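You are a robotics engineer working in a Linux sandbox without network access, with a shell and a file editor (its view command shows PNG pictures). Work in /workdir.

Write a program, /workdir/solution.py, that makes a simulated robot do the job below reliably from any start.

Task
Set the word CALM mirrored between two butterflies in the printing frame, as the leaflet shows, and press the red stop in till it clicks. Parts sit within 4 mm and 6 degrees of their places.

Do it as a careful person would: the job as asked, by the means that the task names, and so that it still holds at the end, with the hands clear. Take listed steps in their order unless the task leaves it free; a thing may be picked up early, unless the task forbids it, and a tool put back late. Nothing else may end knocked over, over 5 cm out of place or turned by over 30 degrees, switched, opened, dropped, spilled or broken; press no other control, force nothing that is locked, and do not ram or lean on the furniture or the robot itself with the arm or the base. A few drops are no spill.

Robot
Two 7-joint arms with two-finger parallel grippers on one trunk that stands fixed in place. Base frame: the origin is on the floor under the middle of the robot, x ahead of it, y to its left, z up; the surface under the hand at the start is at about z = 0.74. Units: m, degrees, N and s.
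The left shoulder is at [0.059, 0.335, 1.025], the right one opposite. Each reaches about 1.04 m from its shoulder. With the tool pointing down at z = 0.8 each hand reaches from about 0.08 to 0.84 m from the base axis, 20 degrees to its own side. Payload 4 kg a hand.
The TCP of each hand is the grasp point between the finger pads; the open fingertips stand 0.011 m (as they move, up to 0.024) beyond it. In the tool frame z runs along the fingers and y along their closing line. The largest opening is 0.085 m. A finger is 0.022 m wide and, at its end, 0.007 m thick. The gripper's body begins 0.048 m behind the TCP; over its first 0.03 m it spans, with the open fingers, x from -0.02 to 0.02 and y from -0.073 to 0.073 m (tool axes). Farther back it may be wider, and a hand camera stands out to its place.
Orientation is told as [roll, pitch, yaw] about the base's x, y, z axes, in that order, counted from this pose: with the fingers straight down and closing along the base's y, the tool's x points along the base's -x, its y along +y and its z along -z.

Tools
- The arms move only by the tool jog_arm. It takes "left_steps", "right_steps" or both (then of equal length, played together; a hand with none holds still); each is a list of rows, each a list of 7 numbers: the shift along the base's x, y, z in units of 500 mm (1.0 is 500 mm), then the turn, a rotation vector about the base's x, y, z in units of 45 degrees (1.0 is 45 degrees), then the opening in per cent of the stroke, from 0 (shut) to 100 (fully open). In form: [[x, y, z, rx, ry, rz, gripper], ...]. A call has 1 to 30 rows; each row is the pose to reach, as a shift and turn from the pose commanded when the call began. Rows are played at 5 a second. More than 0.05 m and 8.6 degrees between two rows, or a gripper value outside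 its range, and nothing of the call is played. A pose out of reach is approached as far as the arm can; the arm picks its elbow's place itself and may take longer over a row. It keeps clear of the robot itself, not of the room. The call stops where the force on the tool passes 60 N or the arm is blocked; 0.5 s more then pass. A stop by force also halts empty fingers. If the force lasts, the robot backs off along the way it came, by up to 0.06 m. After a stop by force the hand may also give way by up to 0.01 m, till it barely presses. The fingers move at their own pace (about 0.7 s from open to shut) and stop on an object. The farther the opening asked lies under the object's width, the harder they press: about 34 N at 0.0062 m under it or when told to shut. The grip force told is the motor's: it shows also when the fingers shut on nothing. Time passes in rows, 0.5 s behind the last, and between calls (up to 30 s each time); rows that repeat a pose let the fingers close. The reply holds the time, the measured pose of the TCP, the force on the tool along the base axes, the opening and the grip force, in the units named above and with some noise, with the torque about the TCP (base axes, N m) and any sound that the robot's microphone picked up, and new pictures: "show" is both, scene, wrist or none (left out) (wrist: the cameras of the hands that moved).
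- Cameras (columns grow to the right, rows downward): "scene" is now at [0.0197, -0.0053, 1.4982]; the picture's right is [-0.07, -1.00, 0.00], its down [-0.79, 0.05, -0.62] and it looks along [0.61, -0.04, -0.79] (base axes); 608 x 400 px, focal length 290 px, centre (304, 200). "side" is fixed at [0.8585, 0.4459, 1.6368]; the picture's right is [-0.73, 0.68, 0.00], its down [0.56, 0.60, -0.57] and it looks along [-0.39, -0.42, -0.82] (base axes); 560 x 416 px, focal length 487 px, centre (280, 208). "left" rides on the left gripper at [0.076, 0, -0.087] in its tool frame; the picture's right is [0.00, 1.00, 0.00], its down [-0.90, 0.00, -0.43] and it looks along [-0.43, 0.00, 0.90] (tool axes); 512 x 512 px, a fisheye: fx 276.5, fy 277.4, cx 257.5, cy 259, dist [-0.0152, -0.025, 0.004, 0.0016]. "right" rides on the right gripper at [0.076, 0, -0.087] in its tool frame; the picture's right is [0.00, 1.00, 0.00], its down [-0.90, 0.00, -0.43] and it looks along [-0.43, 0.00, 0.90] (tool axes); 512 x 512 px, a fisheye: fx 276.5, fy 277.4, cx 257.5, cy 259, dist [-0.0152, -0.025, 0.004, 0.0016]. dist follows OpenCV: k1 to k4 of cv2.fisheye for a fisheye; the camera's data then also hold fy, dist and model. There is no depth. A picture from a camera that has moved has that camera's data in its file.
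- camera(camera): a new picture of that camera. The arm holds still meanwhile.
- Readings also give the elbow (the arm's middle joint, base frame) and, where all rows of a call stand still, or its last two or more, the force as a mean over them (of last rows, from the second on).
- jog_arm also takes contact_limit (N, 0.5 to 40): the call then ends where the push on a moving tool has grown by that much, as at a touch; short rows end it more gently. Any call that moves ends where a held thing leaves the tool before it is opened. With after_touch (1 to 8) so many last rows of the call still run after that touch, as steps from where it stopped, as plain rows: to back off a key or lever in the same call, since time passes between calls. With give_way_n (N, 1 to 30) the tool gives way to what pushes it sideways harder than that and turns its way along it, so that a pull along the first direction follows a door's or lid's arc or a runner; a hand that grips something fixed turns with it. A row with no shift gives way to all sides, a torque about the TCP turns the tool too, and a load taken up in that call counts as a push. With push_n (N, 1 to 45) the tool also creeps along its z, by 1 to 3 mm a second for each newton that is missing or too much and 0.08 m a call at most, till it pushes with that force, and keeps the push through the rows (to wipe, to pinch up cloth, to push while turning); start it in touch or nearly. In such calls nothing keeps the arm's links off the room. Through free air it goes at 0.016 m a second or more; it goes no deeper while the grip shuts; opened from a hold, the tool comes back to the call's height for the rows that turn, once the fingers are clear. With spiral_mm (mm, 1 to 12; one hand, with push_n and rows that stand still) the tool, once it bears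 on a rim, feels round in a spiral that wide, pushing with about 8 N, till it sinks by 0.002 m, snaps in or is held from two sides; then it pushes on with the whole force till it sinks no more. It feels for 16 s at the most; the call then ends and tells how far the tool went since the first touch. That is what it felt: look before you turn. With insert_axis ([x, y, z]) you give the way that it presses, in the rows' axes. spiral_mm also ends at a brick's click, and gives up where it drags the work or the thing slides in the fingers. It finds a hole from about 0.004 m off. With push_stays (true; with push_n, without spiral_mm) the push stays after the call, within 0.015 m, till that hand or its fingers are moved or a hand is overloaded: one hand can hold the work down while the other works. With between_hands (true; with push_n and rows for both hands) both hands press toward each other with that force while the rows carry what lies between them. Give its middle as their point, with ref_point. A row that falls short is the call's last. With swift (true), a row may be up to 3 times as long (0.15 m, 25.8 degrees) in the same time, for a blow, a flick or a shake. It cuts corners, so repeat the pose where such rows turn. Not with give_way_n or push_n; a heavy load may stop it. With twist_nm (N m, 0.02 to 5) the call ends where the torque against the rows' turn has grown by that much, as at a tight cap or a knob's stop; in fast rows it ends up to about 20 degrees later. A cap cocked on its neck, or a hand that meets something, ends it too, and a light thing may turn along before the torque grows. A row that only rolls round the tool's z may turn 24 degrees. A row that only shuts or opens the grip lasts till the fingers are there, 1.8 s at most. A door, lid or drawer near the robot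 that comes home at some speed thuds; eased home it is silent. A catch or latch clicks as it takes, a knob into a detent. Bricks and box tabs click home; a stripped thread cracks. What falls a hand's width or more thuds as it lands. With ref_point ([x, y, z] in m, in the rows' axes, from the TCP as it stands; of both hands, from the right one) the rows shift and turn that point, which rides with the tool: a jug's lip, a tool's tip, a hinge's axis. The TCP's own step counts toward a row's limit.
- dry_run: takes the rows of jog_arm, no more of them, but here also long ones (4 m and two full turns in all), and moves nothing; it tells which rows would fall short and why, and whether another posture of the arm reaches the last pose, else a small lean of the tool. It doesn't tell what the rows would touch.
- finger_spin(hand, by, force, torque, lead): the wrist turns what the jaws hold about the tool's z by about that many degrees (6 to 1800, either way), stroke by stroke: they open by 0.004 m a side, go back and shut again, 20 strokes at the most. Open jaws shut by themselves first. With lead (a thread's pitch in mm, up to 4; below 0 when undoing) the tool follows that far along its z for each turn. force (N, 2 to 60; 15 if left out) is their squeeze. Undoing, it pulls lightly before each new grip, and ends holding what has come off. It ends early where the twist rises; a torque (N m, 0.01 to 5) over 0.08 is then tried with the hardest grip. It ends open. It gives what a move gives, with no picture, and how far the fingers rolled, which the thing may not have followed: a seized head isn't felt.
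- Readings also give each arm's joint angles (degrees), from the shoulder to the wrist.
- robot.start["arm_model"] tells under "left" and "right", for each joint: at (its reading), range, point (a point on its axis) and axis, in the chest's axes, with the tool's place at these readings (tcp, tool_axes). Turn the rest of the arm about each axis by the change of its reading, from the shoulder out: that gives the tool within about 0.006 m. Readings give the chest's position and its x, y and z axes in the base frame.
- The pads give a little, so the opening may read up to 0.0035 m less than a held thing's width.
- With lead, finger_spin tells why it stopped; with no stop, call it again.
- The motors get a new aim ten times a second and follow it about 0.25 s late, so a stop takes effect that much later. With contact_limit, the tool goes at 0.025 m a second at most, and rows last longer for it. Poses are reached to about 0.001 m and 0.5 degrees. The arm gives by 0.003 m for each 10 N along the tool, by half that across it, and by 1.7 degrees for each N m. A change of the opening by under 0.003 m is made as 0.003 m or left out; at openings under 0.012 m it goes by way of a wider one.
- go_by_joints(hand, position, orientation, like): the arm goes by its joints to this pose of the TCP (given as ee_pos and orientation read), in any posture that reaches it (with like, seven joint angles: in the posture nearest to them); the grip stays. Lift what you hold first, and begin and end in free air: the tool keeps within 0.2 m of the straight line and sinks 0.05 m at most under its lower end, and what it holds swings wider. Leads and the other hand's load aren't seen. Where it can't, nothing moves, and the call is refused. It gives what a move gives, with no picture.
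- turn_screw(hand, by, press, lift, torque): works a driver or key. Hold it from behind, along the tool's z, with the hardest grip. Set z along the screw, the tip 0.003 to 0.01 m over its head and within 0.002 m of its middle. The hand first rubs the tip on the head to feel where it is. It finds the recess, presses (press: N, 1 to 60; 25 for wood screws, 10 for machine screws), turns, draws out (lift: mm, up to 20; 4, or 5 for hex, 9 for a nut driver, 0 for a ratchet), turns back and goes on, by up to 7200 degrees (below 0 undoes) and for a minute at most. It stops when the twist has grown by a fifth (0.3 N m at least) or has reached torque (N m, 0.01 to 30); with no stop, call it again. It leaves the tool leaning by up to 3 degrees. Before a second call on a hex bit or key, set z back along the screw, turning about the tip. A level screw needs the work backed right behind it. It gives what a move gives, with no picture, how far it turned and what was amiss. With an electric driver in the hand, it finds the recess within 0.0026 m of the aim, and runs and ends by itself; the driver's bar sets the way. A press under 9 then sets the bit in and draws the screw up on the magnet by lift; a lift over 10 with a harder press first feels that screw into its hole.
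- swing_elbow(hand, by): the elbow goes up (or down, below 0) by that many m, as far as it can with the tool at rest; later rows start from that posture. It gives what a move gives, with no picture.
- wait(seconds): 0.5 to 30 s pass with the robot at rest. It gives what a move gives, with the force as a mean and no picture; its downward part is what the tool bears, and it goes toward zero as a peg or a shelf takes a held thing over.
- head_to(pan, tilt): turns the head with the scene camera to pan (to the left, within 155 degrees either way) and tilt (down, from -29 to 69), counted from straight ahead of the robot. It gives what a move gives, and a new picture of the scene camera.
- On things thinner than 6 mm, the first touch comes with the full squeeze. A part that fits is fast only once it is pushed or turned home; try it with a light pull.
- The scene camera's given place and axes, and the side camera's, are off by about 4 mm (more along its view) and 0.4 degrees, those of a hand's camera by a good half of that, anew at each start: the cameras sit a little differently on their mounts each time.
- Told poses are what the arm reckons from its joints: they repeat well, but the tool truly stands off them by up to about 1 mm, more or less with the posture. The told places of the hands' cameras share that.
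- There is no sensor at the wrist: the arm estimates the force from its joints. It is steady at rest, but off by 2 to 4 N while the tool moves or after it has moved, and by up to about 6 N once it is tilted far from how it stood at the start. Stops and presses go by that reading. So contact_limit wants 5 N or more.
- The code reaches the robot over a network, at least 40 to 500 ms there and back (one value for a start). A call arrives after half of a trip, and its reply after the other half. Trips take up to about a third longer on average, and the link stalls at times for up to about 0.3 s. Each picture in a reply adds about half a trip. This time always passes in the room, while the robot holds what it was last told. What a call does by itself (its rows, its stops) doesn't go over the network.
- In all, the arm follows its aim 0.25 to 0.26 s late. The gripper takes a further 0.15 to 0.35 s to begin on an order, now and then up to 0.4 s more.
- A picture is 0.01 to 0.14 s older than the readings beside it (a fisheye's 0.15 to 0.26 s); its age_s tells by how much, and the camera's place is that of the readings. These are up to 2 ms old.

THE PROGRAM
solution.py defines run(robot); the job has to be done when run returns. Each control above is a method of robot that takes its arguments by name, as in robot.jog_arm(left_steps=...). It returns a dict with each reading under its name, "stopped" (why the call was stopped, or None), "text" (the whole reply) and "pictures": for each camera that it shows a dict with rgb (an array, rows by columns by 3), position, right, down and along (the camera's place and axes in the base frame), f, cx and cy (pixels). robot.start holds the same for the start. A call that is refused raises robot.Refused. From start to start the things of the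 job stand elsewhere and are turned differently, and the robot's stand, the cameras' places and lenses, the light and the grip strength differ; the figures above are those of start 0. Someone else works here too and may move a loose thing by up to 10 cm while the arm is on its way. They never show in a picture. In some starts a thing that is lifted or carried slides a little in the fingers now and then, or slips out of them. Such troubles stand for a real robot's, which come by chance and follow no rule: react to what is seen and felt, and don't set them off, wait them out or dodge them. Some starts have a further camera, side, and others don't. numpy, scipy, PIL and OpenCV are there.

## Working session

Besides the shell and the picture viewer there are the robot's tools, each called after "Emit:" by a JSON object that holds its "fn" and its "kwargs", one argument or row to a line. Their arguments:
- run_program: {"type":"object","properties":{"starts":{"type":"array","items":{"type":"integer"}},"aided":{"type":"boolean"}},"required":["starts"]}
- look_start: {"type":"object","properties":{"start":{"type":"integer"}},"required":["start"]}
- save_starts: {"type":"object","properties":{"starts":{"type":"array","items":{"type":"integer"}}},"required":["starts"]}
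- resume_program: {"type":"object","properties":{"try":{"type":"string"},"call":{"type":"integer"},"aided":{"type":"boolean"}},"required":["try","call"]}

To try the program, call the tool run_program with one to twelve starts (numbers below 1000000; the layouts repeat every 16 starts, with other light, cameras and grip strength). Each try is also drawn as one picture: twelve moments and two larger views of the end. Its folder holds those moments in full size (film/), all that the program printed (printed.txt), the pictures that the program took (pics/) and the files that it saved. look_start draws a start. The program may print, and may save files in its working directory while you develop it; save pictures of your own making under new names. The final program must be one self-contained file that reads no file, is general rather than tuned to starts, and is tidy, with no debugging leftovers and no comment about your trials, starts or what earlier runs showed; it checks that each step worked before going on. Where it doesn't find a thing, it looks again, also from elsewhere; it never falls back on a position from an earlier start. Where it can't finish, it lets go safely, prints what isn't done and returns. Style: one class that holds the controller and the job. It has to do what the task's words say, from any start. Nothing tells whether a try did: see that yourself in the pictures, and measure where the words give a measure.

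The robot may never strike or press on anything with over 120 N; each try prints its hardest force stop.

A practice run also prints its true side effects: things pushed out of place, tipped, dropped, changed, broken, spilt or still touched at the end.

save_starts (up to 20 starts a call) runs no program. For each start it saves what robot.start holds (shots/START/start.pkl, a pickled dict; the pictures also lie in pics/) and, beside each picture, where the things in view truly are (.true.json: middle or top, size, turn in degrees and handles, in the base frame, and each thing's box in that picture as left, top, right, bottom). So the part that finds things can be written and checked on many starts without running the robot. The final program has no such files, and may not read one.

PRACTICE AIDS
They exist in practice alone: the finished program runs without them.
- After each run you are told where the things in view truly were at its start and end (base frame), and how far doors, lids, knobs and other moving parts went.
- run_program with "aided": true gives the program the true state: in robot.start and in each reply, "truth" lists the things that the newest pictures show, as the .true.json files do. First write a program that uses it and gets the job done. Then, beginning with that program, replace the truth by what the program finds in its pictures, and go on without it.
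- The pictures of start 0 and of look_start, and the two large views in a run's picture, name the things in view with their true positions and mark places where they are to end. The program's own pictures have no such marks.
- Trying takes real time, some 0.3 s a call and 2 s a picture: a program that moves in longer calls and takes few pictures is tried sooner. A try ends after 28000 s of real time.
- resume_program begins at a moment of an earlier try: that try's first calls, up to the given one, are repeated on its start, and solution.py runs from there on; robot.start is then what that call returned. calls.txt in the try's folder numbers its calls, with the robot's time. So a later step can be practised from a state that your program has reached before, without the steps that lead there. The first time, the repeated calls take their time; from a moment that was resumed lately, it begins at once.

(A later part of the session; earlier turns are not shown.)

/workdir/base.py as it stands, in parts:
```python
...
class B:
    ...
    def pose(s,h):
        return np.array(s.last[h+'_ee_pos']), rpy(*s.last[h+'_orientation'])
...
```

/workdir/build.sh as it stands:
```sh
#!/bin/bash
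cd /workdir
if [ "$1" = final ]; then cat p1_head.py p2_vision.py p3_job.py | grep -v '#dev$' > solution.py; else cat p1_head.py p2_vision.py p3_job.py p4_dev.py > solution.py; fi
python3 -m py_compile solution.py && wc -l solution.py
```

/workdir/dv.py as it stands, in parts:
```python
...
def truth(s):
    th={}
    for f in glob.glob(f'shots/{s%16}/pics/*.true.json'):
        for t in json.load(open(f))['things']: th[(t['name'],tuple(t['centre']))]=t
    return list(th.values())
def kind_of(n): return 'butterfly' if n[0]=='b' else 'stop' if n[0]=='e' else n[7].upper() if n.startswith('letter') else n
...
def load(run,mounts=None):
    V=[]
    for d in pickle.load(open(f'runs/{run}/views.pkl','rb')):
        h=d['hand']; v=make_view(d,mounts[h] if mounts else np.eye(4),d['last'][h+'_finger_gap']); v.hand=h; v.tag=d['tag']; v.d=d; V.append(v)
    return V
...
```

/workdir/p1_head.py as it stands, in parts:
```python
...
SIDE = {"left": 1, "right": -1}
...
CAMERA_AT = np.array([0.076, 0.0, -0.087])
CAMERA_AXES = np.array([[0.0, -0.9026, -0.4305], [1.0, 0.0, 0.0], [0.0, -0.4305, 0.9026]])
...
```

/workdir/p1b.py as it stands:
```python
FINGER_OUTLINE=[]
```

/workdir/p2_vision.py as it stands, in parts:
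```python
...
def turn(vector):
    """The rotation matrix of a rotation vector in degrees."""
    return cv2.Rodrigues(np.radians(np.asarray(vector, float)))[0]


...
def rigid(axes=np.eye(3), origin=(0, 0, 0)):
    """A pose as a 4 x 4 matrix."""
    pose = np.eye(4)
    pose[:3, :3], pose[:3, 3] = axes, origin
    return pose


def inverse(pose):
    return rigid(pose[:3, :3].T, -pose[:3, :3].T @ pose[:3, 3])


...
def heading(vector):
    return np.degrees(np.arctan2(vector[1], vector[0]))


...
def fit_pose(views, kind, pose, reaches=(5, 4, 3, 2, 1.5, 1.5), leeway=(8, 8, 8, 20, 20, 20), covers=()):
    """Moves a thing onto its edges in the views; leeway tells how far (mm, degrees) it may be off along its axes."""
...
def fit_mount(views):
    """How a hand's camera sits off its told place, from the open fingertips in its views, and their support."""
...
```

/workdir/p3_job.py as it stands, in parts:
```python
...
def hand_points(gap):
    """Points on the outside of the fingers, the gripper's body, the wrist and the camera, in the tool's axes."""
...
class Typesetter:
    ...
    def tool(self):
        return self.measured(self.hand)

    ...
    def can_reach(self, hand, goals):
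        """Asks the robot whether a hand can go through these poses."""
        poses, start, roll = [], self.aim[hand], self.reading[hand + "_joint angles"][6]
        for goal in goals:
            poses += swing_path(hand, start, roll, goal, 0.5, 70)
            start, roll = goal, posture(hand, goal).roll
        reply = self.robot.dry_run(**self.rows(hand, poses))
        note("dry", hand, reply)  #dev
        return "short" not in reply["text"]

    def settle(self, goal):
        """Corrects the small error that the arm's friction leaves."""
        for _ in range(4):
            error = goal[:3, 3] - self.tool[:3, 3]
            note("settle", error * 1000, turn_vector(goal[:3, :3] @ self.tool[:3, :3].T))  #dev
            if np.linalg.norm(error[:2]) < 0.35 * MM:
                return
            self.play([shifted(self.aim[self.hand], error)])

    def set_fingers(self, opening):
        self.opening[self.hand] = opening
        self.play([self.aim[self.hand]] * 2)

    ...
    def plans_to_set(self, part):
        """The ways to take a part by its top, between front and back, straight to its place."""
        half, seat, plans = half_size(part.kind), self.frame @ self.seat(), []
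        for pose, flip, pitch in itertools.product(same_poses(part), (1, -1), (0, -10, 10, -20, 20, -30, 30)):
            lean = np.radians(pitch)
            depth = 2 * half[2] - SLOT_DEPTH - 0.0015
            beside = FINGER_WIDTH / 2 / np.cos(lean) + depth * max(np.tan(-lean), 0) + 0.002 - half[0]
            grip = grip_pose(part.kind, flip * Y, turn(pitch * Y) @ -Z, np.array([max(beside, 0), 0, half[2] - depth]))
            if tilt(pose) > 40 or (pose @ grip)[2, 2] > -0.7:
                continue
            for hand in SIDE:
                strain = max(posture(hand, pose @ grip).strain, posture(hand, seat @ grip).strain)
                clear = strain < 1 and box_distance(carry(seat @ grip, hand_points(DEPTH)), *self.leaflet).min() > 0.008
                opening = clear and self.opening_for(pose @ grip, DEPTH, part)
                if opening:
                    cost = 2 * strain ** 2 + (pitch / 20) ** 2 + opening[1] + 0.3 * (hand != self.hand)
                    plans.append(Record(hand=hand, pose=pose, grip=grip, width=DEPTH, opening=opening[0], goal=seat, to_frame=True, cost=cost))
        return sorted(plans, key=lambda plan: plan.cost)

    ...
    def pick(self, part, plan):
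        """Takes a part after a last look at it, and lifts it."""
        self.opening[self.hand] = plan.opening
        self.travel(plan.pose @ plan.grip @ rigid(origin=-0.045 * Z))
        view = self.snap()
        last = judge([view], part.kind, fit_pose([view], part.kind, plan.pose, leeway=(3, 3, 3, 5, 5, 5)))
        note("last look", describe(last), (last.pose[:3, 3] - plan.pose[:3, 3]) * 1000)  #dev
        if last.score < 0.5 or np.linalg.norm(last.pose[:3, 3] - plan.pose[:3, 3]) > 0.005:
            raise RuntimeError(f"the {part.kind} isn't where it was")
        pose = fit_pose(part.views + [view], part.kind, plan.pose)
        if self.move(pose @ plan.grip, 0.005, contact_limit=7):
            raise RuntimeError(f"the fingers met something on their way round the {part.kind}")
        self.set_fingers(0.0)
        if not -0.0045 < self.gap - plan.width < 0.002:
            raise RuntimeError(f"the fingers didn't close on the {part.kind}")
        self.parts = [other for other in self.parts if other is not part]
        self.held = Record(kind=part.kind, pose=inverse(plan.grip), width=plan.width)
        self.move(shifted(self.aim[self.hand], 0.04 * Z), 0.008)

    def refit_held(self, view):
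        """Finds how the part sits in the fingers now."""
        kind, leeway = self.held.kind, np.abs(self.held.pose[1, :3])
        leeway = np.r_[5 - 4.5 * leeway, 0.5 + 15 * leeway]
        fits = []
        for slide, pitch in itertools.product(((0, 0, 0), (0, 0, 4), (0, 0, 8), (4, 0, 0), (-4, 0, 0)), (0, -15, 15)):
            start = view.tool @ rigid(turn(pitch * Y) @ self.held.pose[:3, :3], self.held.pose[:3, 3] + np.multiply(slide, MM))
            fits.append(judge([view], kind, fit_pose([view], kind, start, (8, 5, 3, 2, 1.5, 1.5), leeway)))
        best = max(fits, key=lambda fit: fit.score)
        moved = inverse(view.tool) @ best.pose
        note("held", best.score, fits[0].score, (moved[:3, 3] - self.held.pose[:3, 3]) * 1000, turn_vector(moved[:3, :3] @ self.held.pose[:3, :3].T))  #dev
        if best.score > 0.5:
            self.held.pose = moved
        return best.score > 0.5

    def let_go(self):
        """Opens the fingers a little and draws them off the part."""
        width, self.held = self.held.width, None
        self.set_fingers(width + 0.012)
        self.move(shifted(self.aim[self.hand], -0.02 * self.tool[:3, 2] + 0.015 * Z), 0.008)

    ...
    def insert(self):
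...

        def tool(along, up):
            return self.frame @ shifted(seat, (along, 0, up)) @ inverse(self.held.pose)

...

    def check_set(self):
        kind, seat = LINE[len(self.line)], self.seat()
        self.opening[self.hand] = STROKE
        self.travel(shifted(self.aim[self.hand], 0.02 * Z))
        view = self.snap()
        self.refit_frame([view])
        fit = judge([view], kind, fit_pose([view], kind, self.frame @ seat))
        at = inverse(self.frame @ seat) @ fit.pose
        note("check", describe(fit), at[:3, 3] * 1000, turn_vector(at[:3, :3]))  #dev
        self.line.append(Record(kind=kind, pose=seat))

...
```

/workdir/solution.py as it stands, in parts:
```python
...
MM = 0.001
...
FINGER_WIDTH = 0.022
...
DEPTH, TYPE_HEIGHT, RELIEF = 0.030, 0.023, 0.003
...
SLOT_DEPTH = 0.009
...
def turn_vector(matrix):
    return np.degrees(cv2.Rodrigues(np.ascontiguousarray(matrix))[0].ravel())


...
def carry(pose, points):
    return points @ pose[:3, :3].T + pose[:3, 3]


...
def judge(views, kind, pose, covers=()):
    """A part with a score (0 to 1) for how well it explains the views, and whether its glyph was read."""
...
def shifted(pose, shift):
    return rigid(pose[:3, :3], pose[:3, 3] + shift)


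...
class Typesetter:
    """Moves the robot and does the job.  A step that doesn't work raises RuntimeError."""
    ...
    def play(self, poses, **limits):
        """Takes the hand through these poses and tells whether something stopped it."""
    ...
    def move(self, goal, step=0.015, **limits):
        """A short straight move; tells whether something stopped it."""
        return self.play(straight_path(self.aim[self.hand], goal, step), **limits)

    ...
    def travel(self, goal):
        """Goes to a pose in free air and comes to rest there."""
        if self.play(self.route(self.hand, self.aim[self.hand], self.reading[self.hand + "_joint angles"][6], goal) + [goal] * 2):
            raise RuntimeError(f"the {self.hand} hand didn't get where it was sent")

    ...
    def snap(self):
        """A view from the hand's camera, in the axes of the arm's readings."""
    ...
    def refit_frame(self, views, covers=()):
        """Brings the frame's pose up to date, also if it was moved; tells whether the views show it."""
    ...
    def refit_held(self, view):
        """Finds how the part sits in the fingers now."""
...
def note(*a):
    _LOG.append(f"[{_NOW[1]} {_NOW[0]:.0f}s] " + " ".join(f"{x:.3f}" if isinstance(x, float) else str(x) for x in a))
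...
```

```bash
cd /workdir && cut -c1-420 runs/007_start3/log.txt | sed -n '1,4p;20,110p'
```

```text
[1 2s]    . l 8  [379.9 360.  999.9] [0. 0. 0.] F [ 1.9  0.2 -1.4] gap 85.1 q [109   9  65 175]  
[2 4s]    . l 5  [380.  359.9 999.9] [0. 0. 0.] F [ 1.8  0.2 -1.5] gap 85.1 q [109   9  65 175]  
[3 7s]    . r 10  [ 380.5 -360.3  999.6] [ 0.  -0.1  0. ] F [ 0.2 -0.3  0.4] gap 85.1 q [109  15  66 168]  
[4 8s] scene [0.66 0.02 0.76] 0.000 0.932 [ 0.88 -0.09  0.74] -98.000 0.950
[12 21s]   found ['P 0.43 [ 310.02 -448.62  753.58] yaw 125.3 tilt 26', 'butterfly 0.36 [ 333.71 -467.44  750.61] yaw 172.0 tilt 23']
[12 21s]   found ['L 0.47 [ 860.36 -164.23  751.69] yaw 179.2 tilt 16', 'butterfly 0.41 [ 854.91 -169.06  760.24] yaw 87.2 tilt 72']
[13 35s]    . r 12  [ 379.4 -360.6  999.5] [0.  0.  0.2] F [ 0.5 -0.7  0.1] gap 85.1 q [109  17  67 166]  
[14 39s]    . l 13  [560.   98.5 929.7] [ 0.1 -0.1 -4.7] F [ 1.3  1.2 -1.5] gap 85.1 q [ 73  30  74 138]  
[15 39s] snap 4
[16 42s]    . l 9  [699.7 238.6 929.7] [-0.2 -0.1 11.9] F [-0.3  1.5  0.3] gap 85.1 q [ 44  30  86 147]  
[17 42s] snap 5
[18 45s]    . l 9  [680.2 418.1 930.4] [ 0.1 -0.1 28.1] F [ 0.8  0.5 -1. ] gap 85.1 q [ 51  28  82 146]  
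[19 45s] snap 6
[20 48s]    . l 9  [519.9 338.  930.3] [ 0.2 -0.1 61.2] F [ 0.7  1.2 -0.4] gap 85.1 q [ 93  18  62 104]  
[21 48s] snap 7
[21 48s] mount left [0.1  0.44 0.02] 0.901
[21 48s] frame [656.94  18.75 759.32] -1.734 0.925
[21 48s]   found ['E 0.77* [748.05 265.33 755.79] yaw -99.8 tilt 1', 'L 0.64 [747.63 265.1  755.56] yaw -100.8 tilt 4']
[21 48s]   found ['A 0.83* [711.84 166.08 755.91] yaw 103.3 tilt 0', 'P 0.61 [711.88 166.21 755.55] yaw -76.3 tilt 179']
[21 48s]   found ['butterfly 0.85* [618.29 201.4  756.23] yaw 56.1 tilt 1', 'E 0.57 [621.54 205.92 755.89] yaw 56.2 tilt 179']
[21 48s]   found ['P 0.44 [662.96 568.43 745.34] yaw 13.4 tilt 19', 'L 0.42 [669.47 568.9  737.13] yaw 102.9 tilt 36']
[21 48s]   found ['M 0.82* [651.3  358.87 757.33] yaw -102.6 tilt 0', 'C 0.54 [650.8  356.23 756.94] yaw -103.1 tilt 174']
[21 48s]   found ['L 0.43 [635.56 592.1  742.75] yaw 92.6 tilt 127', 'M 0.40 [636.34 592.11 752.18] yaw 0.6 tilt 104']
[21 48s]   found ['A 0.32 [583.56 416.7  749.73] yaw 85.0 tilt 113', 'butterfly 0.27 [585.96 416.75 749.82] yaw -176.5 tilt 113']
[21 48s] parts 
   P 0.80* [ 734.85 -382.    757.  ] yaw -84.2 tilt 2 
   stop 0.79* [ 631.2 -439.8  757. ] yaw 92.1 tilt 5 
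   C 0.80* [ 589.62 -378.66  756.67] yaw -34.1 tilt 2 
   butterfly 0.81* [ 583.4  -252.58  757.15] yaw 11.7 tilt 1 
   L 0.80* [ 759.18 -269.72  758.  ] yaw 164.7 tilt 1 
   E 0.77* [748.05 265.33 755.79] yaw -99.8 tilt 1 
   A 0.83* [711.84 166.08 755.91] yaw 103.3 tilt 0 
   butterfly 0.85* [618.29 201.4  756.23] yaw 56.1 tilt 1 
   M 0.82* [651.3  358.87 757.33] yaw -102.6 tilt 0
[21 48s] ===== butterfly 0 47.500
[22 63s]    . l 11  [618.5 200.7 836.4] [ 0.1 -0.1  7. ] F [ 1.3  1.3 -1.3] gap 85.1 q [ 74  34  64 137]  
[23 63s] snap 8
[24 67s]    . l 16  [618.3 201.  836.2] [-0.1  0.  97. ] F [ 1.5 -0.1 -0.5] gap 85.1 q [75 15 59 59]  
[25 67s] snap 9
[25 67s]   found ['A 0.87* [711.59 165.73 756.07] yaw 103.4 tilt 1']
[25 67s]   found ['butterfly 0.87* [618.29 201.19 756.12] yaw 56.1 tilt 0']
[25 67s]   found ['C 0.33 [590.86 166.06 752.74] yaw -147.2 tilt 106', 'A 0.31 [591.39 166.15 753.32] yaw -146.8 tilt 104']
[25 67s]   found ['L 0.27 [618.49 159.75 755.17] yaw -123.9 tilt 86', 'E 0.26 [618.49 159.88 755.19] yaw 41.7 tilt 85']
[26 67s] dry left {'stopped': None, 'text': 'every row is in reach', 'every row is in reach': '', 'truth': [{'name': 'printing frame', 'centre': [0.657, 0.018, 0.75], 'size': [0.218, 0.08, 0.02], 'yaw': -2.0, 'tilt': 0, 'foot_top_z': [0.74, 0.76]}, {'name': 'butterfly ornament', 'centre': [0.619, 0.201, 0.758], 'size': [0.034, 0.03, 0.023], 'yaw': 56.0, 'tilt': 0, 'foot_top_z': [0.746, 0.769]}, {'name': 'letter m blo
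[26 67s] plan left True 0.000 0.048 grip [0. 1. 0.] [ 0.  0. -1.] [ 0.    0.   24.02] [0.58 0.02 0.76]
[27 73s]    . l 10  [618.1 200.9 824.7] [-0.2 -0.2 56. ] F [ 0.5  0.9 -0.5] gap 48.3 q [76 24 59 94]  
[28 73s] snap 10
[28 73s] last look butterfly 0.88* [618.57 201.57 755.05] yaw 56.1 tilt 0 [ 0.28  0.38 -1.07]
[29 76s]    . l 10 {'contact_limit': 7} [618.  200.8 779.9] [-0.2 -0.2 56. ] F [0.5 0.8 1.2] gap 48.3 q [77 26 54 93]  
[30 78s]    . l 2  [618.  200.7 780.3] [-0.2 -0.2 56. ] F [0.5 0.7 1.3] gap 30.0 q [77 26 54 93]  
[31 80s]    . l 6  [618.6 200.9 820.5] [ 0.1  0.1 56. ] F [ 0.8  0.9 -0.9] gap 30.0 q [75 24 59 94]  
[32 83s]    . l 12  [580.1  21.  814.7] [ 0.1 -0.1 -1.6] F [ 0.6  0.4 -2. ] gap 30.0 q [ 67  36  66 129]  
[33 83s] snap 11
[33 83s] held 0.790 0.789 [-0.71 -0.01  0.14] [-0.13  1.73  0.16]
[33 83s] frame [658.25  18.11 759.5 ] -1.819 0.873
[34 85s]    . l 2  [582.8  20.  808.9] [ 0.1 -2.  -1.6] F [ 1.   1.7 -0.5] gap 30.0 q [ 69  37  63 128]  
[34 85s] settle [ 0.05  0.57 -0.27] [-0.23  0.28 -0.07]
[35 86s]    . l 1  [582.7  20.3 808.8] [ 0.1 -1.9 -1.5] F [ 1.2  1.6 -0.4] gap 30.0 q [ 69  37  63 128]  
[35 86s] settle [ 0.15  0.27 -0.17] [-0.23  0.18 -0.17]
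[36 88s]    . l 5 {'contact_limit': 6} [582.7  21.3 795.6] [ 0.1 -1.9 -1.6] F [1.6 1.3 1.1] gap 30.0 q [ 69  38  62 127]  
[36 88s] settle [ 0.15 -0.73  0.03] [-0.23  0.18 -0.07]
[37 88s]    . l 1  [582.9  20.1 795.8] [ 0.1 -1.9 -1.5] F [2.1 1.2 0.6] gap 30.0 q [ 69  38  62 127]  
[37 88s] settle [-0.05  0.47 -0.17] [-0.23  0.18 -0.17]
[38 89s]    . l 1  [582.8  20.3 795.6] [ 0.1 -1.9 -1.5] F [1.9 1.3 0.5] gap 30.0 q [ 69  38  62 127]  
[38 89s] settle [0.05 0.27 0.03] [-0.23  0.18 -0.17]
[39 92s]    . l 11 {'contact_limit': 6} [582.9  20.9 785.5] [ 0.1 -1.9 -1.6] F [0.8 0.1 0. ] gap 30.0 q [ 70  38  61 127]  
[39 92s] lowered False [3.11 0.44 0.88] [ 0.24 -0.17  0.07]
[40 94s]    . l 4  [579.7  21.  785.2] [ 0.1 -1.9 -1.6] F [ 2.3 -0.4 -0.3] gap 30.0 q [ 70  38  60 126]  
[41 96s]    . l 5 {'contact_limit': 5} [579.9  20.7 784.7] [ 0.1 -1.9 -1.6] F [ 2.4 -0.5  0. ] gap 30.0 q [ 70  38  60 126] stopped in row 5 (left hand): the force on the tool changed by as much as was asked; the commanded pose now lies on the row's line, as far along as the tool got stopped in row 5 (left hand): the force on the tool changed by as much as was asked; the commanded pose now lies on the row's line, as 
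[41 96s] seated True [0.12 0.14 0.08] [ 0.24 -0.17  0.07]
[42 97s]    . l 2  [579.9  20.7 784.7] [ 0.1 -1.9 -1.6] F [ 2.4 -0.5 -0.3] gap 42.2 q [ 70  38  60 126]  
[43 99s]    . l 5  [578.7  20.8 819.5] [ 0.  -1.9 -1.5] F [ 1.7  1.1 -2.5] gap 42.2 q [ 69  36  64 128]  
[44 101s]    . l 5  [578.2  20.6 839.4] [ 0.  -1.9 -1.6] F [ 3.1  1.9 -1.1] gap 85.1 q [ 68  36  66 128]  
[45 101s] snap 12
[45 101s] frame [657.07  18.25 759.61] -1.738 0.937
[45 101s] check butterfly 0.79* [581.52  20.79 759.45] yaw -1.7 tilt 0 [ 1.4   0.25 -1.17] [ 0.18 -0.34  0.05]
[45 101s] ===== M 0 100.800
[46 105s]    . l 13  [650.4 358.9 836.7] [-0.1  0.  22.9] F [-0.7  0.9 -0.7] gap 85.1 q [ 70  31  65 140]  
[47 105s] snap 13
[48 109s]    . l 16  [650.8 358.6 837.7] [ -0.1   0.2 113. ] F [ 1.1  1.6 -1.1] gap 85.1 q [70 12 61 62]  
[49 109s] snap 14
[49 109s]   found ['M 0.80* [651.69 358.81 755.89] yaw -102.6 tilt 0']
[49 109s]   found ['L 0.39 [597.3  392.6  747.21] yaw 115.0 tilt 7', 'butterfly 0.31 [602.35 383.58 759.81] yaw -14.9 tilt 30']
[50 109s] dry left {'stopped': None, 'text': 'every row is in reach', 'every row is in reach': '', 'truth': [{'name': 'printing frame', 'centre': [0.657, 0.018, 0.75], 'size': [0.218, 0.08, 0.02], 'yaw': -2.0, 'tilt': 0, 'foot_top_z': [0.74, 0.76]}, {'name': 'butterfly ornament', 'centre': [0.582, 0.021, 0.762], 'size': [0.034, 0.03, 0.023], 'yaw': -2.0, 'tilt': 0, 'foot_top_z': [0.75, 0.773]}, {'name': 'letter m blo
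[50 109s] plan left True 0.000 0.048 grip [-0. -1. -0.] [ 0.  0. -1.] [ 0.    0.   24.02] [0.61 0.02 0.76]
[51 114s]    . l 9  [651.1 358.6 824.6] [-0.1 -0.3 77.4] F [ 1.4  1.4 -0.7] gap 48.3 q [71 21 61 92]  
[52 114s] snap 15
[52 114s] last look M 0.87* [651.73 359.33 755.89] yaw -102.2 tilt 1 [0.04 0.52 0.  ]
[53 117s]    . l 9 {'contact_limit': 7} [651.2 359.1 779.8] [-0.1 -0.3 77.4] F [ 1.8  1.7 -1. ] gap 48.3 q [72 22 56 91]  
[54 119s]    . l 2  [651.4 358.7 780.6] [-0.1 -0.6 77.5] F [ 2.9  1.4 -0.5] gap 30.0 q [72 22 56 90]  
[55 121s]    . l 6  [650.8 358.6 820.4] [-0.1 -0.6 77.5] F [ 2.1  0.1 -3.1] gap 30.0 q [71 21 60 91]  
[56 125s]    . l 17  [616.3  19.8 854.2] [ -0.3   0.3 177.9] F [ 0.1  1.2 -1.9] gap 30.0 q [ 56  -2  70 -26]  
[57 125s] snap 16
[57 125s] frame [657.01  18.08 759.84] -1.709 0.888
[58 127s]    . l 5  [611.6  19.2 814.4] [ -0.3   0.3 178.4] F [ 1.6  0.4 -0.3] gap 30.0 q [ 60  -2  64 -26]  
```

```bash
cd /workdir && grep -v '   \. \|found\|snap\|dry' runs/007_start3/log.txt | cut -c1-200 | sed -n '35,140p'
```

```text
[59 127s] frame [657.01  18.01 760.09] -1.712 0.907
[60 129s] settle [0.69 0.28 0.27] [-0.15  0.49  0.13]
[61 130s] settle [-0.21 -0.82 -0.43] [-0.15  0.49  0.13]
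[62 130s] settle [-0.11  0.38  0.87] [-0.15  0.49  0.13]
[63 132s] settle [-0.01  0.28 -0.53] [-0.15  0.49  0.13]
[64 133s] settle [ 0.49 -0.02 -0.03] [-0.15  0.39  0.13]
[65 134s] settle [ 0.39 -0.02 -0.33] [-0.15  0.49  0.13]
[66 135s] settle [-0.81 -0.12 -0.23] [-0.15  0.39  0.13]
[67 136s] settle [ 0.49  0.28 -0.13] [-0.15  0.49  0.13]
[69 140s] lowered False [3.56 0.51 1.33] [ 0.16 -0.38 -0.13]
[71 143s] seated False [-0.4   0.13 -0.87] [ 0.26  0.02 -0.13]
[75 148s] frame [656.97  17.74 759.86] -1.690 0.924
[75 148s] check M 0.78* [612.76  19.69 762.3 ] yaw -2.4 tilt 5 [0.26 0.65 1.45] [ 3.85  3.24 -0.83]
[75 148s] ===== L 0 148.200
[82 164s] plan right True 1.328 0.048 grip [0. 1. 0.] [ 0.  0. -1.] [ 3.    0.   24.02] [0.64 0.02 0.76]
[84 170s] last look L 0.89* [ 761.49 -271.28  755.3 ] yaw 165.3 tilt 1 [ 0.13 -0.66  1.11]
[90 184s] held 0.840 0.803 [-0.7  -0.17 -3.18] [-0.08  2.5  -0.  ]
[90 184s] frame [656.6   18.08 760.44] -1.651 0.866
[91 185s] settle [ 0.4   0.51 -0.14] [ 0.11 -0.3  -0.25]
[92 186s] settle [ 0.4  -0.89  0.96] [ 0.22  0.19 -0.24]
[93 187s] settle [-0.9   0.41 -0.14] [ 0.12  0.1  -0.25]
[94 188s] settle [ 0.2   0.61 -0.24] [ 0.22  0.09 -0.24]
[96 191s] settle [ 0.4  -1.    0.76] [ 0.22  0.09 -0.24]
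[97 192s] settle [-0.8   0.7  -1.54] [ 0.12  0.1  -0.25]
[98 193s] settle [ 0.   -0.5   0.56] [ 0.22  0.09 -0.24]
[99 194s] settle [ 0.2   0.6  -0.54] [ 0.12  0.1  -0.25]
[101 198s] lowered False [2.42 0.33 1.74] [-0.12 -0.1   0.25]
[103 201s] seated True [ 0.48 -0.15  1.83] [ 0.08 -0.5   0.06]
[107 207s] frame [656.82  18.06 760.08] -1.667 0.914
[107 207s] check L 0.82* [638.84  18.18 763.3 ] yaw -2.2 tilt 2 [ 1.02 -0.41  2.22] [-1.86  1.09 -0.55]
[107 207s] ===== A 0 206.800
[113 219s] plan left True 0.457 0.048 grip [0. 1. 0.] [ 0.  0. -1.] [ 0.    0.   24.02] [0.66 0.02 0.76]
[115 222s] last look A 0.91* [711.56 166.08 754.89] yaw 103.1 tilt 0 [-0.41  0.45 -0.78]
[120 233s] held 0.778 0.777 [ 0.33 -0.12 -0.93] [-0.19  0.43  0.05]
[120 233s] frame [656.8   18.24 760.15] -1.731 0.914
[121 235s] settle [ 0.26 -0.39  0.34] [ 0.1  -0.53 -0.08]
[122 236s] settle [ 0.46 -0.29  0.24] [ 0.1  -0.53 -0.08]
[123 237s] settle [ 0.06  1.01 -0.36] [ 0.1  -0.53 -0.08]
[124 238s] settle [-0.14 -0.49 -0.76] [ 0.1  -0.53 -0.08]
[126 240s] settle [-0.54  0.11  0.74] [ 0.1  -0.53 -0.08]
[127 241s] settle [-0.34  0.21 -0.26] [ 0.1  -0.53 -0.08]
[128 242s] settle [0.66 0.01 0.34] [ 0.1  -0.53 -0.08]
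[129 243s] settle [0.16 0.11 0.14] [ 0.1  -0.53 -0.08]
[130 246s] lowered False [3.02 0.15 0.57] [-0.11  0.53  0.08]
[132 250s] seated False [-0.44  0.09 -0.94] [-0.01  0.43  0.08]
[136 255s] frame [656.64  18.31 760.1 ] -1.706 0.931
[136 255s] check A 0.82* [662.74  18.99 758.37] yaw -0.7 tilt 5 [ 1.58  0.86 -2.74] [ 3.67 -2.66  1.1 ]
[136 255s] ===== C 0 254.700
[142 266s] plan right True 0.498 0.048 grip [0. 1. 0.] [ 0.17  0.   -0.98] [-1.24  0.   23.66] [0.69 0.02 0.76]
[144 272s] last look C 0.84* [ 590.06 -379.06  755.56] yaw -34.2 tilt 2 [-0.51 -0.13  1.43]
[149 283s] frame [657.16  17.89 760.28] -1.672 0.850
[151 285s] held 0.781 0.779 [-0.59 -0.16 -2.67] [-0.15  1.33  0.12]
[151 285s] frame [656.91  17.56 759.81] -1.564 0.762
[152 287s] settle [ 1.37 -0.47  0.4 ] [ 0.01 -0.43 -0.14]
[153 288s] settle [ 0.27 -0.27  0.3 ] [-0.09 -0.52 -0.06]
[154 288s] settle [-0.03  0.93 -1.5 ] [-0.09 -0.42 -0.06]
[155 290s] settle [-0.03 -0.17  1.7 ] [ 0.01 -0.53 -0.04]
[156 291s] settle [-0.63 -0.27  1.5 ] [-0.09 -0.42 -0.06]
[157 292s] settle [ 0.37 -0.07 -1.  ] [-0.09 -0.52 -0.06]
[158 293s] settle [ 0.27 -0.17  0.3 ] [-0.09 -0.42 -0.06]
[159 296s] lowered False [2.77 0.33 3.49] [0.17 0.43 0.07]
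[161 300s] seated True [-0.22  0.05  3.4 ] [ 0.17  0.13 -0.02]
[165 305s] frame [656.94  17.81 759.78] -1.658 0.912
[165 305s] check C 0.76* [686.34  16.58 761.26] yaw -2.1 tilt 2 [-0.58 -0.39  0.48] [-0.71 -2.22 -0.42]
[165 305s] ===== butterfly 0 304.600
[170 312s] plan right True 1.187 0.048 grip [0. 1. 0.] [ 0.34  0.   -0.94] [-7.88  0.   22.6 ] [0.72 0.02 0.76]
[172 318s] last look butterfly 0.82* [ 584.64 -252.92  754.72] yaw 11.6 tilt 1 [0.21 0.21 1.06]
[177 328s] frame [657.23  18.22 759.32] -1.646 0.857
[179 330s] held 0.711 0.711 [-0.06 -0.03 -2.88] [ 0.03  1.75 -0.06]
[179 330s] frame [657.13  18.13 759.31] -1.653 0.854
[180 331s] settle [ 1.66 -0.62  0.27] [ 0.41 -0.15 -0.15]
[181 332s] settle [-0.84  1.08  0.07] [ 0.32 -0.25 -0.19]
[182 333s] settle [ 0.36 -0.62  0.07] [ 0.41 -0.25 -0.15]
[183 334s] settle [ 0.26 -0.42 -0.13] [ 0.41 -0.25 -0.15]
[185 337s] settle [-0.64  0.58  0.07] [ 0.41 -0.25 -0.15]
[186 338s] settle [ 0.26 -0.72  0.17] [ 0.41 -0.25 -0.15]
[187 339s] settle [-0.54  0.88 -0.93] [ 0.32 -0.25 -0.19]
[188 340s] settle [ 0.66 -0.42  0.17] [ 0.41 -0.25 -0.15]
[190 344s] lowered True [ 3.36 -0.09  6.1 ] [-0.42  0.24  0.15]
[190 344s] TROUBLE the butterfly didn't go into the slot
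[190 344s] Traceback (most recent call last):
  File "solution.py", line 1162, in run
    _run(_Spy(robot))
    ~~~~^^^^^^^^^^^^^
  File "solution.py", line 1130, in run
    Typesetter(robot).run()
    ~~~~~~~~~~~~~~~~~~~~~^^
  File "solution.py", line 1125, in run
    self.set_next()
    ~~~~~~~~~~~~~^^
  File "solution.py", line 1105, in set_next
    self.insert()
    ~~~~~~~~~~~^^
  File "solution.py", line 1078, in insert
    raise RuntimeError(f"the {kind} didn't go into the slot")
RuntimeError: the butterfly didn't go into the slot
```

```bash
cd /workdir && cat >> dv.py <<'E'
def views_of(run):
    D=pickle.load(open(glob.glob(f'runs/{run}*/views.pkl')[0],'rb'))
    out=[]
    for d in D:
        v=Record(**d['view']); v.image=v.image.astype(np.float32); v.hand=d['hand']; v.call=d['call']; v.frame=d['frame']; v.held=d['held']; v.line=d['line']; out.append(v)
    return out
E
cat > t12.py <<'E'
from dv import *
V=views_of('007')
T=[t for t in truth(3) if t['size'][0]<0.05]
for i,v in enumerate(V):
    if v.gap<0.04: continue
    for t in T:
        c=np.array(t['centre']); c[2]=0.756
        if np.linalg.norm(v.tool[:2,3]-c[:2])<0.05 and v.tool[2,3]<0.9:
            k=kind_of(t['name']); p0=rigid(turn(t['yaw']*Z),c)
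            p=fit_pose([v],k,p0,leeway=(8,8,.01,.01,.01,5)); q=fit_pose([v],k,p0,leeway=(8,8,8,.01,.01,5))
            print(i,v.hand,k,'tool yaw %.0f'%heading(-v.tool[:,0]),'xy',(p[:3,3]-c)*1000,'in tool',(p[:3,3]-c)@v.tool[:3,:3]*1000,'free z',(q[:3,3]-c)*1000)
for h in SIDE:
    vs=[v for v in V if v.hand==h]
    v=vs[0]; print(h,(inverse(v.tool@rigid(CAMERA_AXES,CAMERA_AT))@v.pose)[:3,3]*1000)
    for v in [v for v in vs if v.gap>0.08][:12]: m,s=fit_mount([v]); print('  ',m[:3,3]*1000,round(s,2),v.gap)
E
python3 t12.py
```

```text
8 left butterfly tool yaw 7 xy [-0.53  0.25 -0.  ] in tool [ 0.5   0.32 -0.  ] free z [ 0.1   0.34 -1.38]
9 left butterfly tool yaw 97 xy [-0.83  0.17 -0.  ] in tool [-0.27  0.81 -0.  ] free z [-0.9   0.68 -1.17]
10 left butterfly tool yaw 56 xy [-0.69  0.27 -0.  ] in tool [ 0.16  0.73 -0.  ] free z [-0.41  0.66 -1.  ]
13 left M tool yaw 23 xy [-0.2  -0.08 -0.  ] in tool [0.22 0.   0.  ] free z [-0.1  -0.04 -0.25]
14 left M tool yaw 113 xy [-0.41 -0.45 -0.  ] in tool [0.25 0.55 0.  ] free z [-0.62  0.04 -1.24]
15 left M tool yaw 77 xy [-0.26 -0.    0.  ] in tool [ 0.06  0.26 -0.  ] free z [-0.27 -0.05  0.11]
19 right L tool yaw -15 xy [ 0.1  -0.49 -0.  ] in tool [-0.22 -0.45  0.01] free z [ 0.47 -0.53 -0.59]
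20 right L tool yaw -104 xy [ 1.28 -0.04 -0.  ] in tool [0.27 1.23 0.22] free z [ 1.35 -0.47 -1.13]
21 right L tool yaw 166 xy [ 1.69 -1.27 -0.  ] in tool [1.94 0.83 0.  ] free z [ 1.41 -1.18 -0.58]
24 left A tool yaw 6 xy [-0.12 -0.41 -0.  ] in tool [ 0.17 -0.4   0.  ] free z [ 0.47 -0.37 -1.41]
25 left A tool yaw 96 xy [-0.14 -0.58 -0.  ] in tool [0.56 0.2  0.  ] free z [-0.22  0.24 -1.81]
26 left A tool yaw 103 xy [-0.31 -0.49 -0.  ] in tool [ 0.41  0.41 -0.01] free z [-0.44  0.09 -1.22]
29 right C tool yaw -25 xy [-0.28  0.45 -0.  ] in tool [0.45 0.29 0.  ] free z [ 0.01  0.31 -0.76]
30 right C tool yaw -115 xy [ 0.94  0.73 -0.  ] in tool [1.06 0.54 0.01] free z [ 0.92  0.69 -0.1 ]
31 right C tool yaw -34 xy [-0.1   0.12 -0.  ] in tool [ 0.15  0.04 -0.02] free z [-0.09  0.11 -0.03]
35 right butterfly tool yaw -11 xy [ 0.2   0.15 -0.  ] in tool [-0.17  0.18 -0.  ] free z [ 0.78  0.   -1.31]
36 right butterfly tool yaw -101 xy [ 1.69  0.69 -0.  ] in tool [ 1.    1.53 -0.01] free z [ 1.54 -0.17 -1.92]
37 right butterfly tool yaw 12 xy [ 0.58 -0.1  -0.  ] in tool [-0.52 -0.22  0.19] free z [ 1.89  0.13 -1.29]
left [0.1  0.44 0.02]
   [0.24 0.42 0.1 ] 0.91 0.0851
   [0.18 0.44 0.01] 0.91 0.0851
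   [ 0.2   0.45 -0.06] 0.67 0.0851
   [0.16 0.45 0.01] 0.91 0.0851
   [0.19 0.45 0.03] 0.91 0.0851
   [0.16 0.44 0.06] 0.91 0.0851
   [0.18 0.44 0.05] 0.91 0.0851
   [0.15 0.45 0.02] 0.91 0.0851
   [0.15 0.44 0.03] 0.91 0.0851
   [ 0.2   0.45 -0.28] 0.91 0.0851
   [ 0.21  0.47 -0.25] 0.73 0.0851
   [ 0.18  0.47 -0.29] 0.91 0.0851
right [ 0.75  2.73 -1.11]
   [ 0.76  2.72 -1.12] 0.89 0.0851
   [ 0.85  2.68 -1.01] 0.79 0.0851
   [ 0.88  2.68 -1.1 ] 0.61 0.0851
   [ 0.8   2.76 -1.14] 0.82 0.0851
   [ 0.76  2.74 -1.12] 0.86 0.0851
   [ 0.82  2.77 -1.2 ] 0.89 0.0851
   [ 0.75  2.72 -1.3 ] 0.9 0.0851
   [ 0.84  2.68 -1.27] 0.84 0.0851
   [ 0.76  2.7  -1.24] 0.79 0.0851
   [ 0.74  2.69 -1.31] 0.9 0.0851
   [ 0.74  2.7  -1.33] 0.89 0.0851
   [ 0.74  2.71 -1.26] 0.88 0.0851
```

```bash
cd /workdir && ./build.sh && cat >> solution.py <<'E'

def _insert(self):
    kind, seat = self.held.kind, self.seat()
    def tool(along, side, up):
        return self.frame @ shifted(seat, (along, side, up)) @ inverse(self.held.pose)
    def where():
        at = inverse(self.frame @ seat) @ self.tool @ self.held.pose
        return at[:3, 3] * 1000, turn_vector(at[:3, :3]), np.array(self.reading[self.hand + "_ft_force"]) @ self.frame[:3, :3]
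    def look():
        self.travel(tool(0, 0, 0.03)); v = self.snap(); self.refit_held(v); self.refit_frame([v])
    for off in (0.8, -0.8, 1.3, -1.3, 2.0, -2.0):
        look()
        self.move(tool(0.02, off * MM, 0.011), 0.004)
        a = where()
        st = self.move(tool(0.02, off * MM, 0.002), 0.001, contact_limit=6)
        note("EXP", off, a, st, where())
        self.move(tool(0.02, off * MM, 0.02), 0.004)
    look()
    self.move(tool(0.02, 0, 0.011), 0.004)
    self.move(tool(0.02, 0, 0.002), 0.001, contact_limit=6)
    for y in (0.5, 1, 1.5, 2, 2.5, 3, 4, 5):
        self.play([tool(0.02, y * MM, 0.002)] * 3); note("EXP push", y, where())
    self.move(tool(0.02, 0.004, 0.002), 0.001)
    self.move(tool(0.02, 0.004, 0.03), 0.002)
    look()
    raise ValueError
Typesetter.insert = _insert
E
```

```text
1169 solution.py
```

Emit:
{"fn": "run_program", "kwargs": {
  "starts": [3]
}}

```text
start 3: the program ran to its end; ended at 158 s after 77 calls; force stops 0; side effects: type fly1 is still touched; picture: runs/008_start3/film.png
truly, at the start (base frame, m): printing frame middle [0.657, 0.018, 0.75], turned -2.0 degrees; butterfly ornament middle [0.619, 0.201, 0.758], turned 56.0 degrees; letter m block middle [0.652, 0.359, 0.758], turned -103.0 degrees; letter l block middle [0.76, -0.27, 0.758], turned 166.0 degrees; letter a block middle [0.712, 0.166, 0.758], turned 103.0 degrees; letter c block middle [0.59, -0.379, 0.758], turned -34.0 degrees; butterfly ornament middle [0.583, -0.253, 0.758], turned 12.0 degrees; end stop middle [0.631, -0.44, 0.757], turned -89.0 degrees; sorts board middle [0.679, -0.358, 0.743], turned -89.0 degrees; letter p block middle [0.735, -0.382, 0.758], turned -85.0 degrees; type board middle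 [0.697, 0.25, 0.743], turned -95.0 degrees; letter e block middle [0.748, 0.265, 0.758], turned -100.0 degrees
truly, at the end (base frame, m): printing frame middle [0.657, 0.021, 0.75], turned -3.0 degrees; butterfly ornament middle [0.581, 0.022, 0.792], turned -2.0 degrees; letter m block middle [0.652, 0.359, 0.758], turned -103.0 degrees; letter l block middle [0.76, -0.27, 0.758], turned 166.0 degrees; letter a block middle [0.712, 0.166, 0.758], turned 103.0 degrees; letter c block middle [0.59, -0.379, 0.758], turned -34.0 degrees; butterfly ornament middle [0.583, -0.253, 0.758], turned 12.0 degrees; end stop middle [0.631, -0.44, 0.757], turned -89.0 degrees; type board middle [0.697, 0.25, 0.743], turned -95.0 degrees; letter e block middle [0.748, 0.265, 0.758], turned -100.0 degrees; wood type leaflet middle [0.954, -0.1, 0.873], turned -97.0 degrees; sorts board middle [0.679, -0.358, 0.743], turned -89.0 degrees; letter p block middle [0.735, -0.382, 0.758], turned -85.0 degrees
Traceback (most recent call last):
  File "solution.py", line 1162, in run
    _run(_Spy(robot))
    ~~~~^^^^^^^^^^^^^
  File "solution.py", line 1130, in run
    Typesetter(robot).run()
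    ~~~~~~~~~~~~~~~~~~~~~^^
  File "solution.py", line 1125, in run
    self.set_next()
    ~~~~~~~~~~~~~^^
  File "solution.py", line 1105, in set_next
    self.insert()
    ~~~~~~~~~~~^^
  File "solution.py", line 1195, in _insert
    raise ValueError
ValueError

time [157.9, 77] cpu 29
```

```bash
cd /workdir && grep 'EXP\|held\|frame' runs/008_start3/log.txt | cut -c1-300 | sed 's/array//g'
```

```text
[12 21s] frame [656.35  18.68 760.38] -1.595 0.917
[21 48s] frame [656.75  18.38 759.41] -1.717 0.920
[33 84s] held 0.790 0.790 [-0.13 -0.01 -0.3 ] [-0.08  1.67  0.02]
[33 84s] frame [656.75  18.4  759.6 ] -1.821 0.874
[35 89s] EXP 0.800 (([19.95,  0.37, 10.7 ]), ([-0.12,  0.17, -0.  ]), ([-0.05,  1.7 , -0.8 ])) False (([20.4 ,  0.19,  1.7 ]), ([-0.12,  0.07, -0.  ]), ([ 2.31, -0.13,  0.2 ]))
[38 92s] held 0.787 0.787 [-0.09  0.05  0.14] [-0.06 -0.44 -0.06]
[38 92s] frame [658.19  18.01 759.56] -1.791 0.888
[40 98s] EXP -0.800 (([20.  , -1.25, 10.9 ]), ([-0.06, -0.37,  0.03]), ([0.09, 0.2 , 1.3 ])) False (([20.16, -0.4 ,  2.6 ]), ([0.04, 0.13, 0.03]), ([1.23, 2.24, 1.  ]))
[43 101s] held 0.774 0.772 [ 0.06  0.01 -0.11] [-0.01  0.4   0.01]
[43 101s] frame [657.51  17.53 759.55] -1.539 0.897
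[45 107s] EXP 1.300 (([19.91,  1.09, 10.02]), ([-0.06,  0.13, -0.23]), ([-0.24,  1.39,  0.2 ])) False (([20.03,  0.41,  2.22]), ([-0.26,  0.13, -0.14]), ([ 0.65, -1.78,  0.2 ]))
[48 110s] held 0.773 0.773 [-0.1  -0.02  0.22] [-0.02 -0.2   0.01]
[48 110s] frame [657.32  17.98 759.52] -1.811 0.871
[50 115s] EXP -1.300 (([19.78, -1.56, 10.83]), ([-0.04, -0.07,  0.03]), ([-0.14,  1.4 , -0.4 ])) True (([20.35, -0.64,  9.13]), ([-0.04, -0.07,  0.03]), ([-0.16,  1.8 ,  1.  ]))
[53 118s] held 0.772 0.772 [ 0.14  0.01 -0.24] [-0.01  0.08 -0.03]
[53 118s] frame [657.7   18.3  759.56] -1.816 0.905
[55 124s] EXP 2.000 (([19.06,  0.92,  9.93]), ([0.27, 0.31, 0.07]), ([ 1.99,  0.46, -1.1 ])) False (([19.62,  0.2 ,  2.63]), ([0.17, 0.21, 0.06]), ([ 3.27, -2.2 ,  0.1 ]))
[58 128s] held 0.769 0.769 [-0.01  0.   -0.02] [-0.03 -0.07  0.05]
[58 128s] frame [658.03  18.83 759.62] -2.141 0.876
[60 132s] EXP -2.000 (([19.65, -3.  , 10.39]), ([ 0.11,  0.04, -0.06]), ([ 1.27,  0.95, -1.7 ])) True (([19.89, -3.03,  9.99]), ([ 0.01, -0.06, -0.06]), ([ 1.36,  1.15, -0.8 ]))
[63 135s] held 0.776 0.775 [-0.06  0.01  0.09] [-0.02 -0.12 -0.11]
[63 135s] frame [657.38  18.88 759.53] -2.089 0.894
[66 142s] EXP push 0.500 (([19.91,  0.19,  1.99]), ([ 0.03,  0.22, -0.  ]), ([ 0.71, -0.27,  0.9 ]))
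[67 143s] EXP push 1 (([19.7 ,  0.4 ,  1.79]), ([-0.17,  0.22, -0.01]), ([ 0.88, -2.07,  0.7 ]))
[68 145s] EXP push 1.500 (([19.8 ,  0.5 ,  1.89]), ([-0.17,  0.22,  0.09]), ([ 0.8 , -2.67,  1.  ]))
[69 146s] EXP push 2 (([19.8 ,  0.5 ,  1.89]), ([-0.17,  0.22, -0.01]), ([ 0.81, -3.07,  1.  ]))
[70 147s] EXP push 2.500 (([19.88,  0.86,  2.09]), ([-0.27,  0.22, -0.01]), ([ 1.14, -3.86,  1.  ]))
[71 149s] EXP push 3 (([19.87,  1.26,  2.29]), ([-0.27,  0.22, -0.11]), ([ 1.15, -3.96,  0.9 ]))
[72 150s] EXP push 4 (([19.85,  1.66,  2.59]), ([-0.27,  0.22, -0.11]), ([ 1.74, -3.94,  0.6 ]))
[73 151s] EXP push 5 (([19.88,  2.02,  2.59]), ([-0.37,  0.12, -0.11]), ([ 1.86, -4.24,  1.3 ]))
[77 158s] held 0.787 0.786 [ 0.03 -0.01 -0.04] [-0.04  0.22  0.05]
[77 158s] frame [657.65  20.66 759.69] -3.022 0.834
```

```bash
cd /workdir && python3 - <<'E'
s=open('p3_job.py').read()
a=s.index('    def settle('); b=s.index('    def set_fingers')
s=s[:a]+s[b:]
s=s.replace('''        note("dry", hand, reply)  #dev
        return "short" not in reply["text"]''','''        note("dry", hand, reply["text"])  #dev
        return "every row is in reach" in reply["text"]''')
s=s.replace('''            depth = 2 * half[2] - SLOT_DEPTH - 0.0015
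''','''            depth = 2 * half[2] - SLOT_DEPTH - max(0.0025, FINGER_WIDTH / 2 * abs(np.sin(lean)))
''')
s=s.replace('''        pose = fit_pose(part.views + [view], part.kind, plan.pose)
''','''        pose = fit_pose([view], part.kind, plan.pose, leeway=(3, 3, 1.5, 0.3, 0.3, 2)) if plan.to_frame else last.pose
        note("grasp at", pose[:3, 3] * 1000)  #dev
''')
a=s.index('    def refit_held('); b=s.index('    def let_go')
s=s[:a]+'''    def refit_held(self, view):
        """Finds how the part sits in the fingers now, and tells whether it was seen there."""
        kind, closing = self.held.kind, np.abs(self.held.pose[1, :3])

        def fit(slide, pitch, freedom):
            start = view.tool @ rigid(turn(pitch * Y) @ self.held.pose[:3, :3], self.held.pose[:3, 3] + np.multiply(slide, MM))
            return judge([view], kind, fit_pose([view], kind, start, (8, 5, 3, 2, 1.5, 1.5), np.r_[5 - 4.5 * closing, 0.5 + freedom * closing]))

        still = fit((0, 0, 0), 0, 0.2)
        slid = max((fit(slide, pitch, 15) for slide in ((0, 0, 0), (0, 0, 5), (5, 0, 0), (-5, 0, 0)) for pitch in (0, -15, 15)), key=lambda fit: fit.score)
        best = slid if slid.score > still.score + 0.02 else still
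        moved = inverse(view.tool) @ best.pose  #dev
        note("held", still.score, slid.score, (moved[:3, 3] - self.held.pose[:3, 3]) * 1000, turn_vector(moved[:3, :3] @ self.held.pose[:3, :3].T))  #dev
        if best.score > 0.5:
            self.held.pose = inverse(view.tool) @ best.pose
        return best.score > 0.5

'''+s[b:]
a=s.index('        def tool(along, up):'); b=s.index('    def check_set')
s=s[:a]+'''        seat = self.frame @ seat
        gap = 0.001 if kind == "stop" else 0.003

        def off_seat():
            return carry(inverse(seat), (self.tool @ self.held.pose)[:3, 3])

        def go(way, step, **limits):
            return self.move(shifted(self.aim[self.hand], seat[:3, :3] @ way), step, **limits)

        lowest = max(0, self.frame[2, 3] - carry(seat @ inverse(self.held.pose), hand_points(DEPTH))[:, 2].min())
        self.move(seat @ rigid(origin=(gap, 0, 0.026)) @ inverse(self.held.pose), 0.004)
        go(np.array([gap, 0, SLOT_DEPTH + 0.004]) - off_seat(), 0.003, contact_limit=7)
        for aside in (0, 0, 0.001, -0.001):
            note("above", off_seat() * 1000, "lowest", lowest * 1000)  #dev
            go((np.array([gap, aside, 0]) - off_seat()) * (0.8, 0.8, 0) - 0.002 * Z, 0.001, contact_limit=7)
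            note("entry", off_seat() * 1000)  #dev
            stopped = go((lowest + 0.0015 - off_seat()[2]) * Z, 0.001, contact_limit=8)
            note("lowered", stopped, off_seat() * 1000)  #dev
            if off_seat()[2] < SLOT_DEPTH - 0.0035:
                break
            go((SLOT_DEPTH + 0.005 - off_seat()[2]) * Z, 0.002)
        else:
            raise RuntimeError(f"the {kind} didn't go into the slot")
        if kind != "stop":
            go(-(off_seat()[0] + 0.002) * X, 0.001)
            note("slid", off_seat() * 1000)  #dev
            go(0.001 * X, 0.001)
        stopped = go(-0.004 * Z, 0.001, contact_limit=5)
        note("seated", stopped, off_seat() * 1000)  #dev
        self.let_go()

'''+s[b:]
open('p3_job.py','w').write(s)
E
./build.sh && cat >> solution.py <<'E'

_lg = Typesetter.let_go
def _let_go(self):
    if self.held.kind == "stop" and len(self.line) == 6 and np.linalg.norm((self.tool[:3,3]-self.frame[:3,3])[:2])<0.11:
        seat = self.frame @ self.seat()
        for k in range(8):
            self.play([shifted(self.aim[self.hand], -0.001 * Z)] * 3)
            note("EXP", carry(inverse(seat), (self.tool @ self.held.pose)[:3, 3]) * 1000, self.reading[self.hand + "_ft_force"], self.clicked)
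    _lg(self)
Typesetter.let_go = _let_go
E
```

```text
1174 solution.py
```

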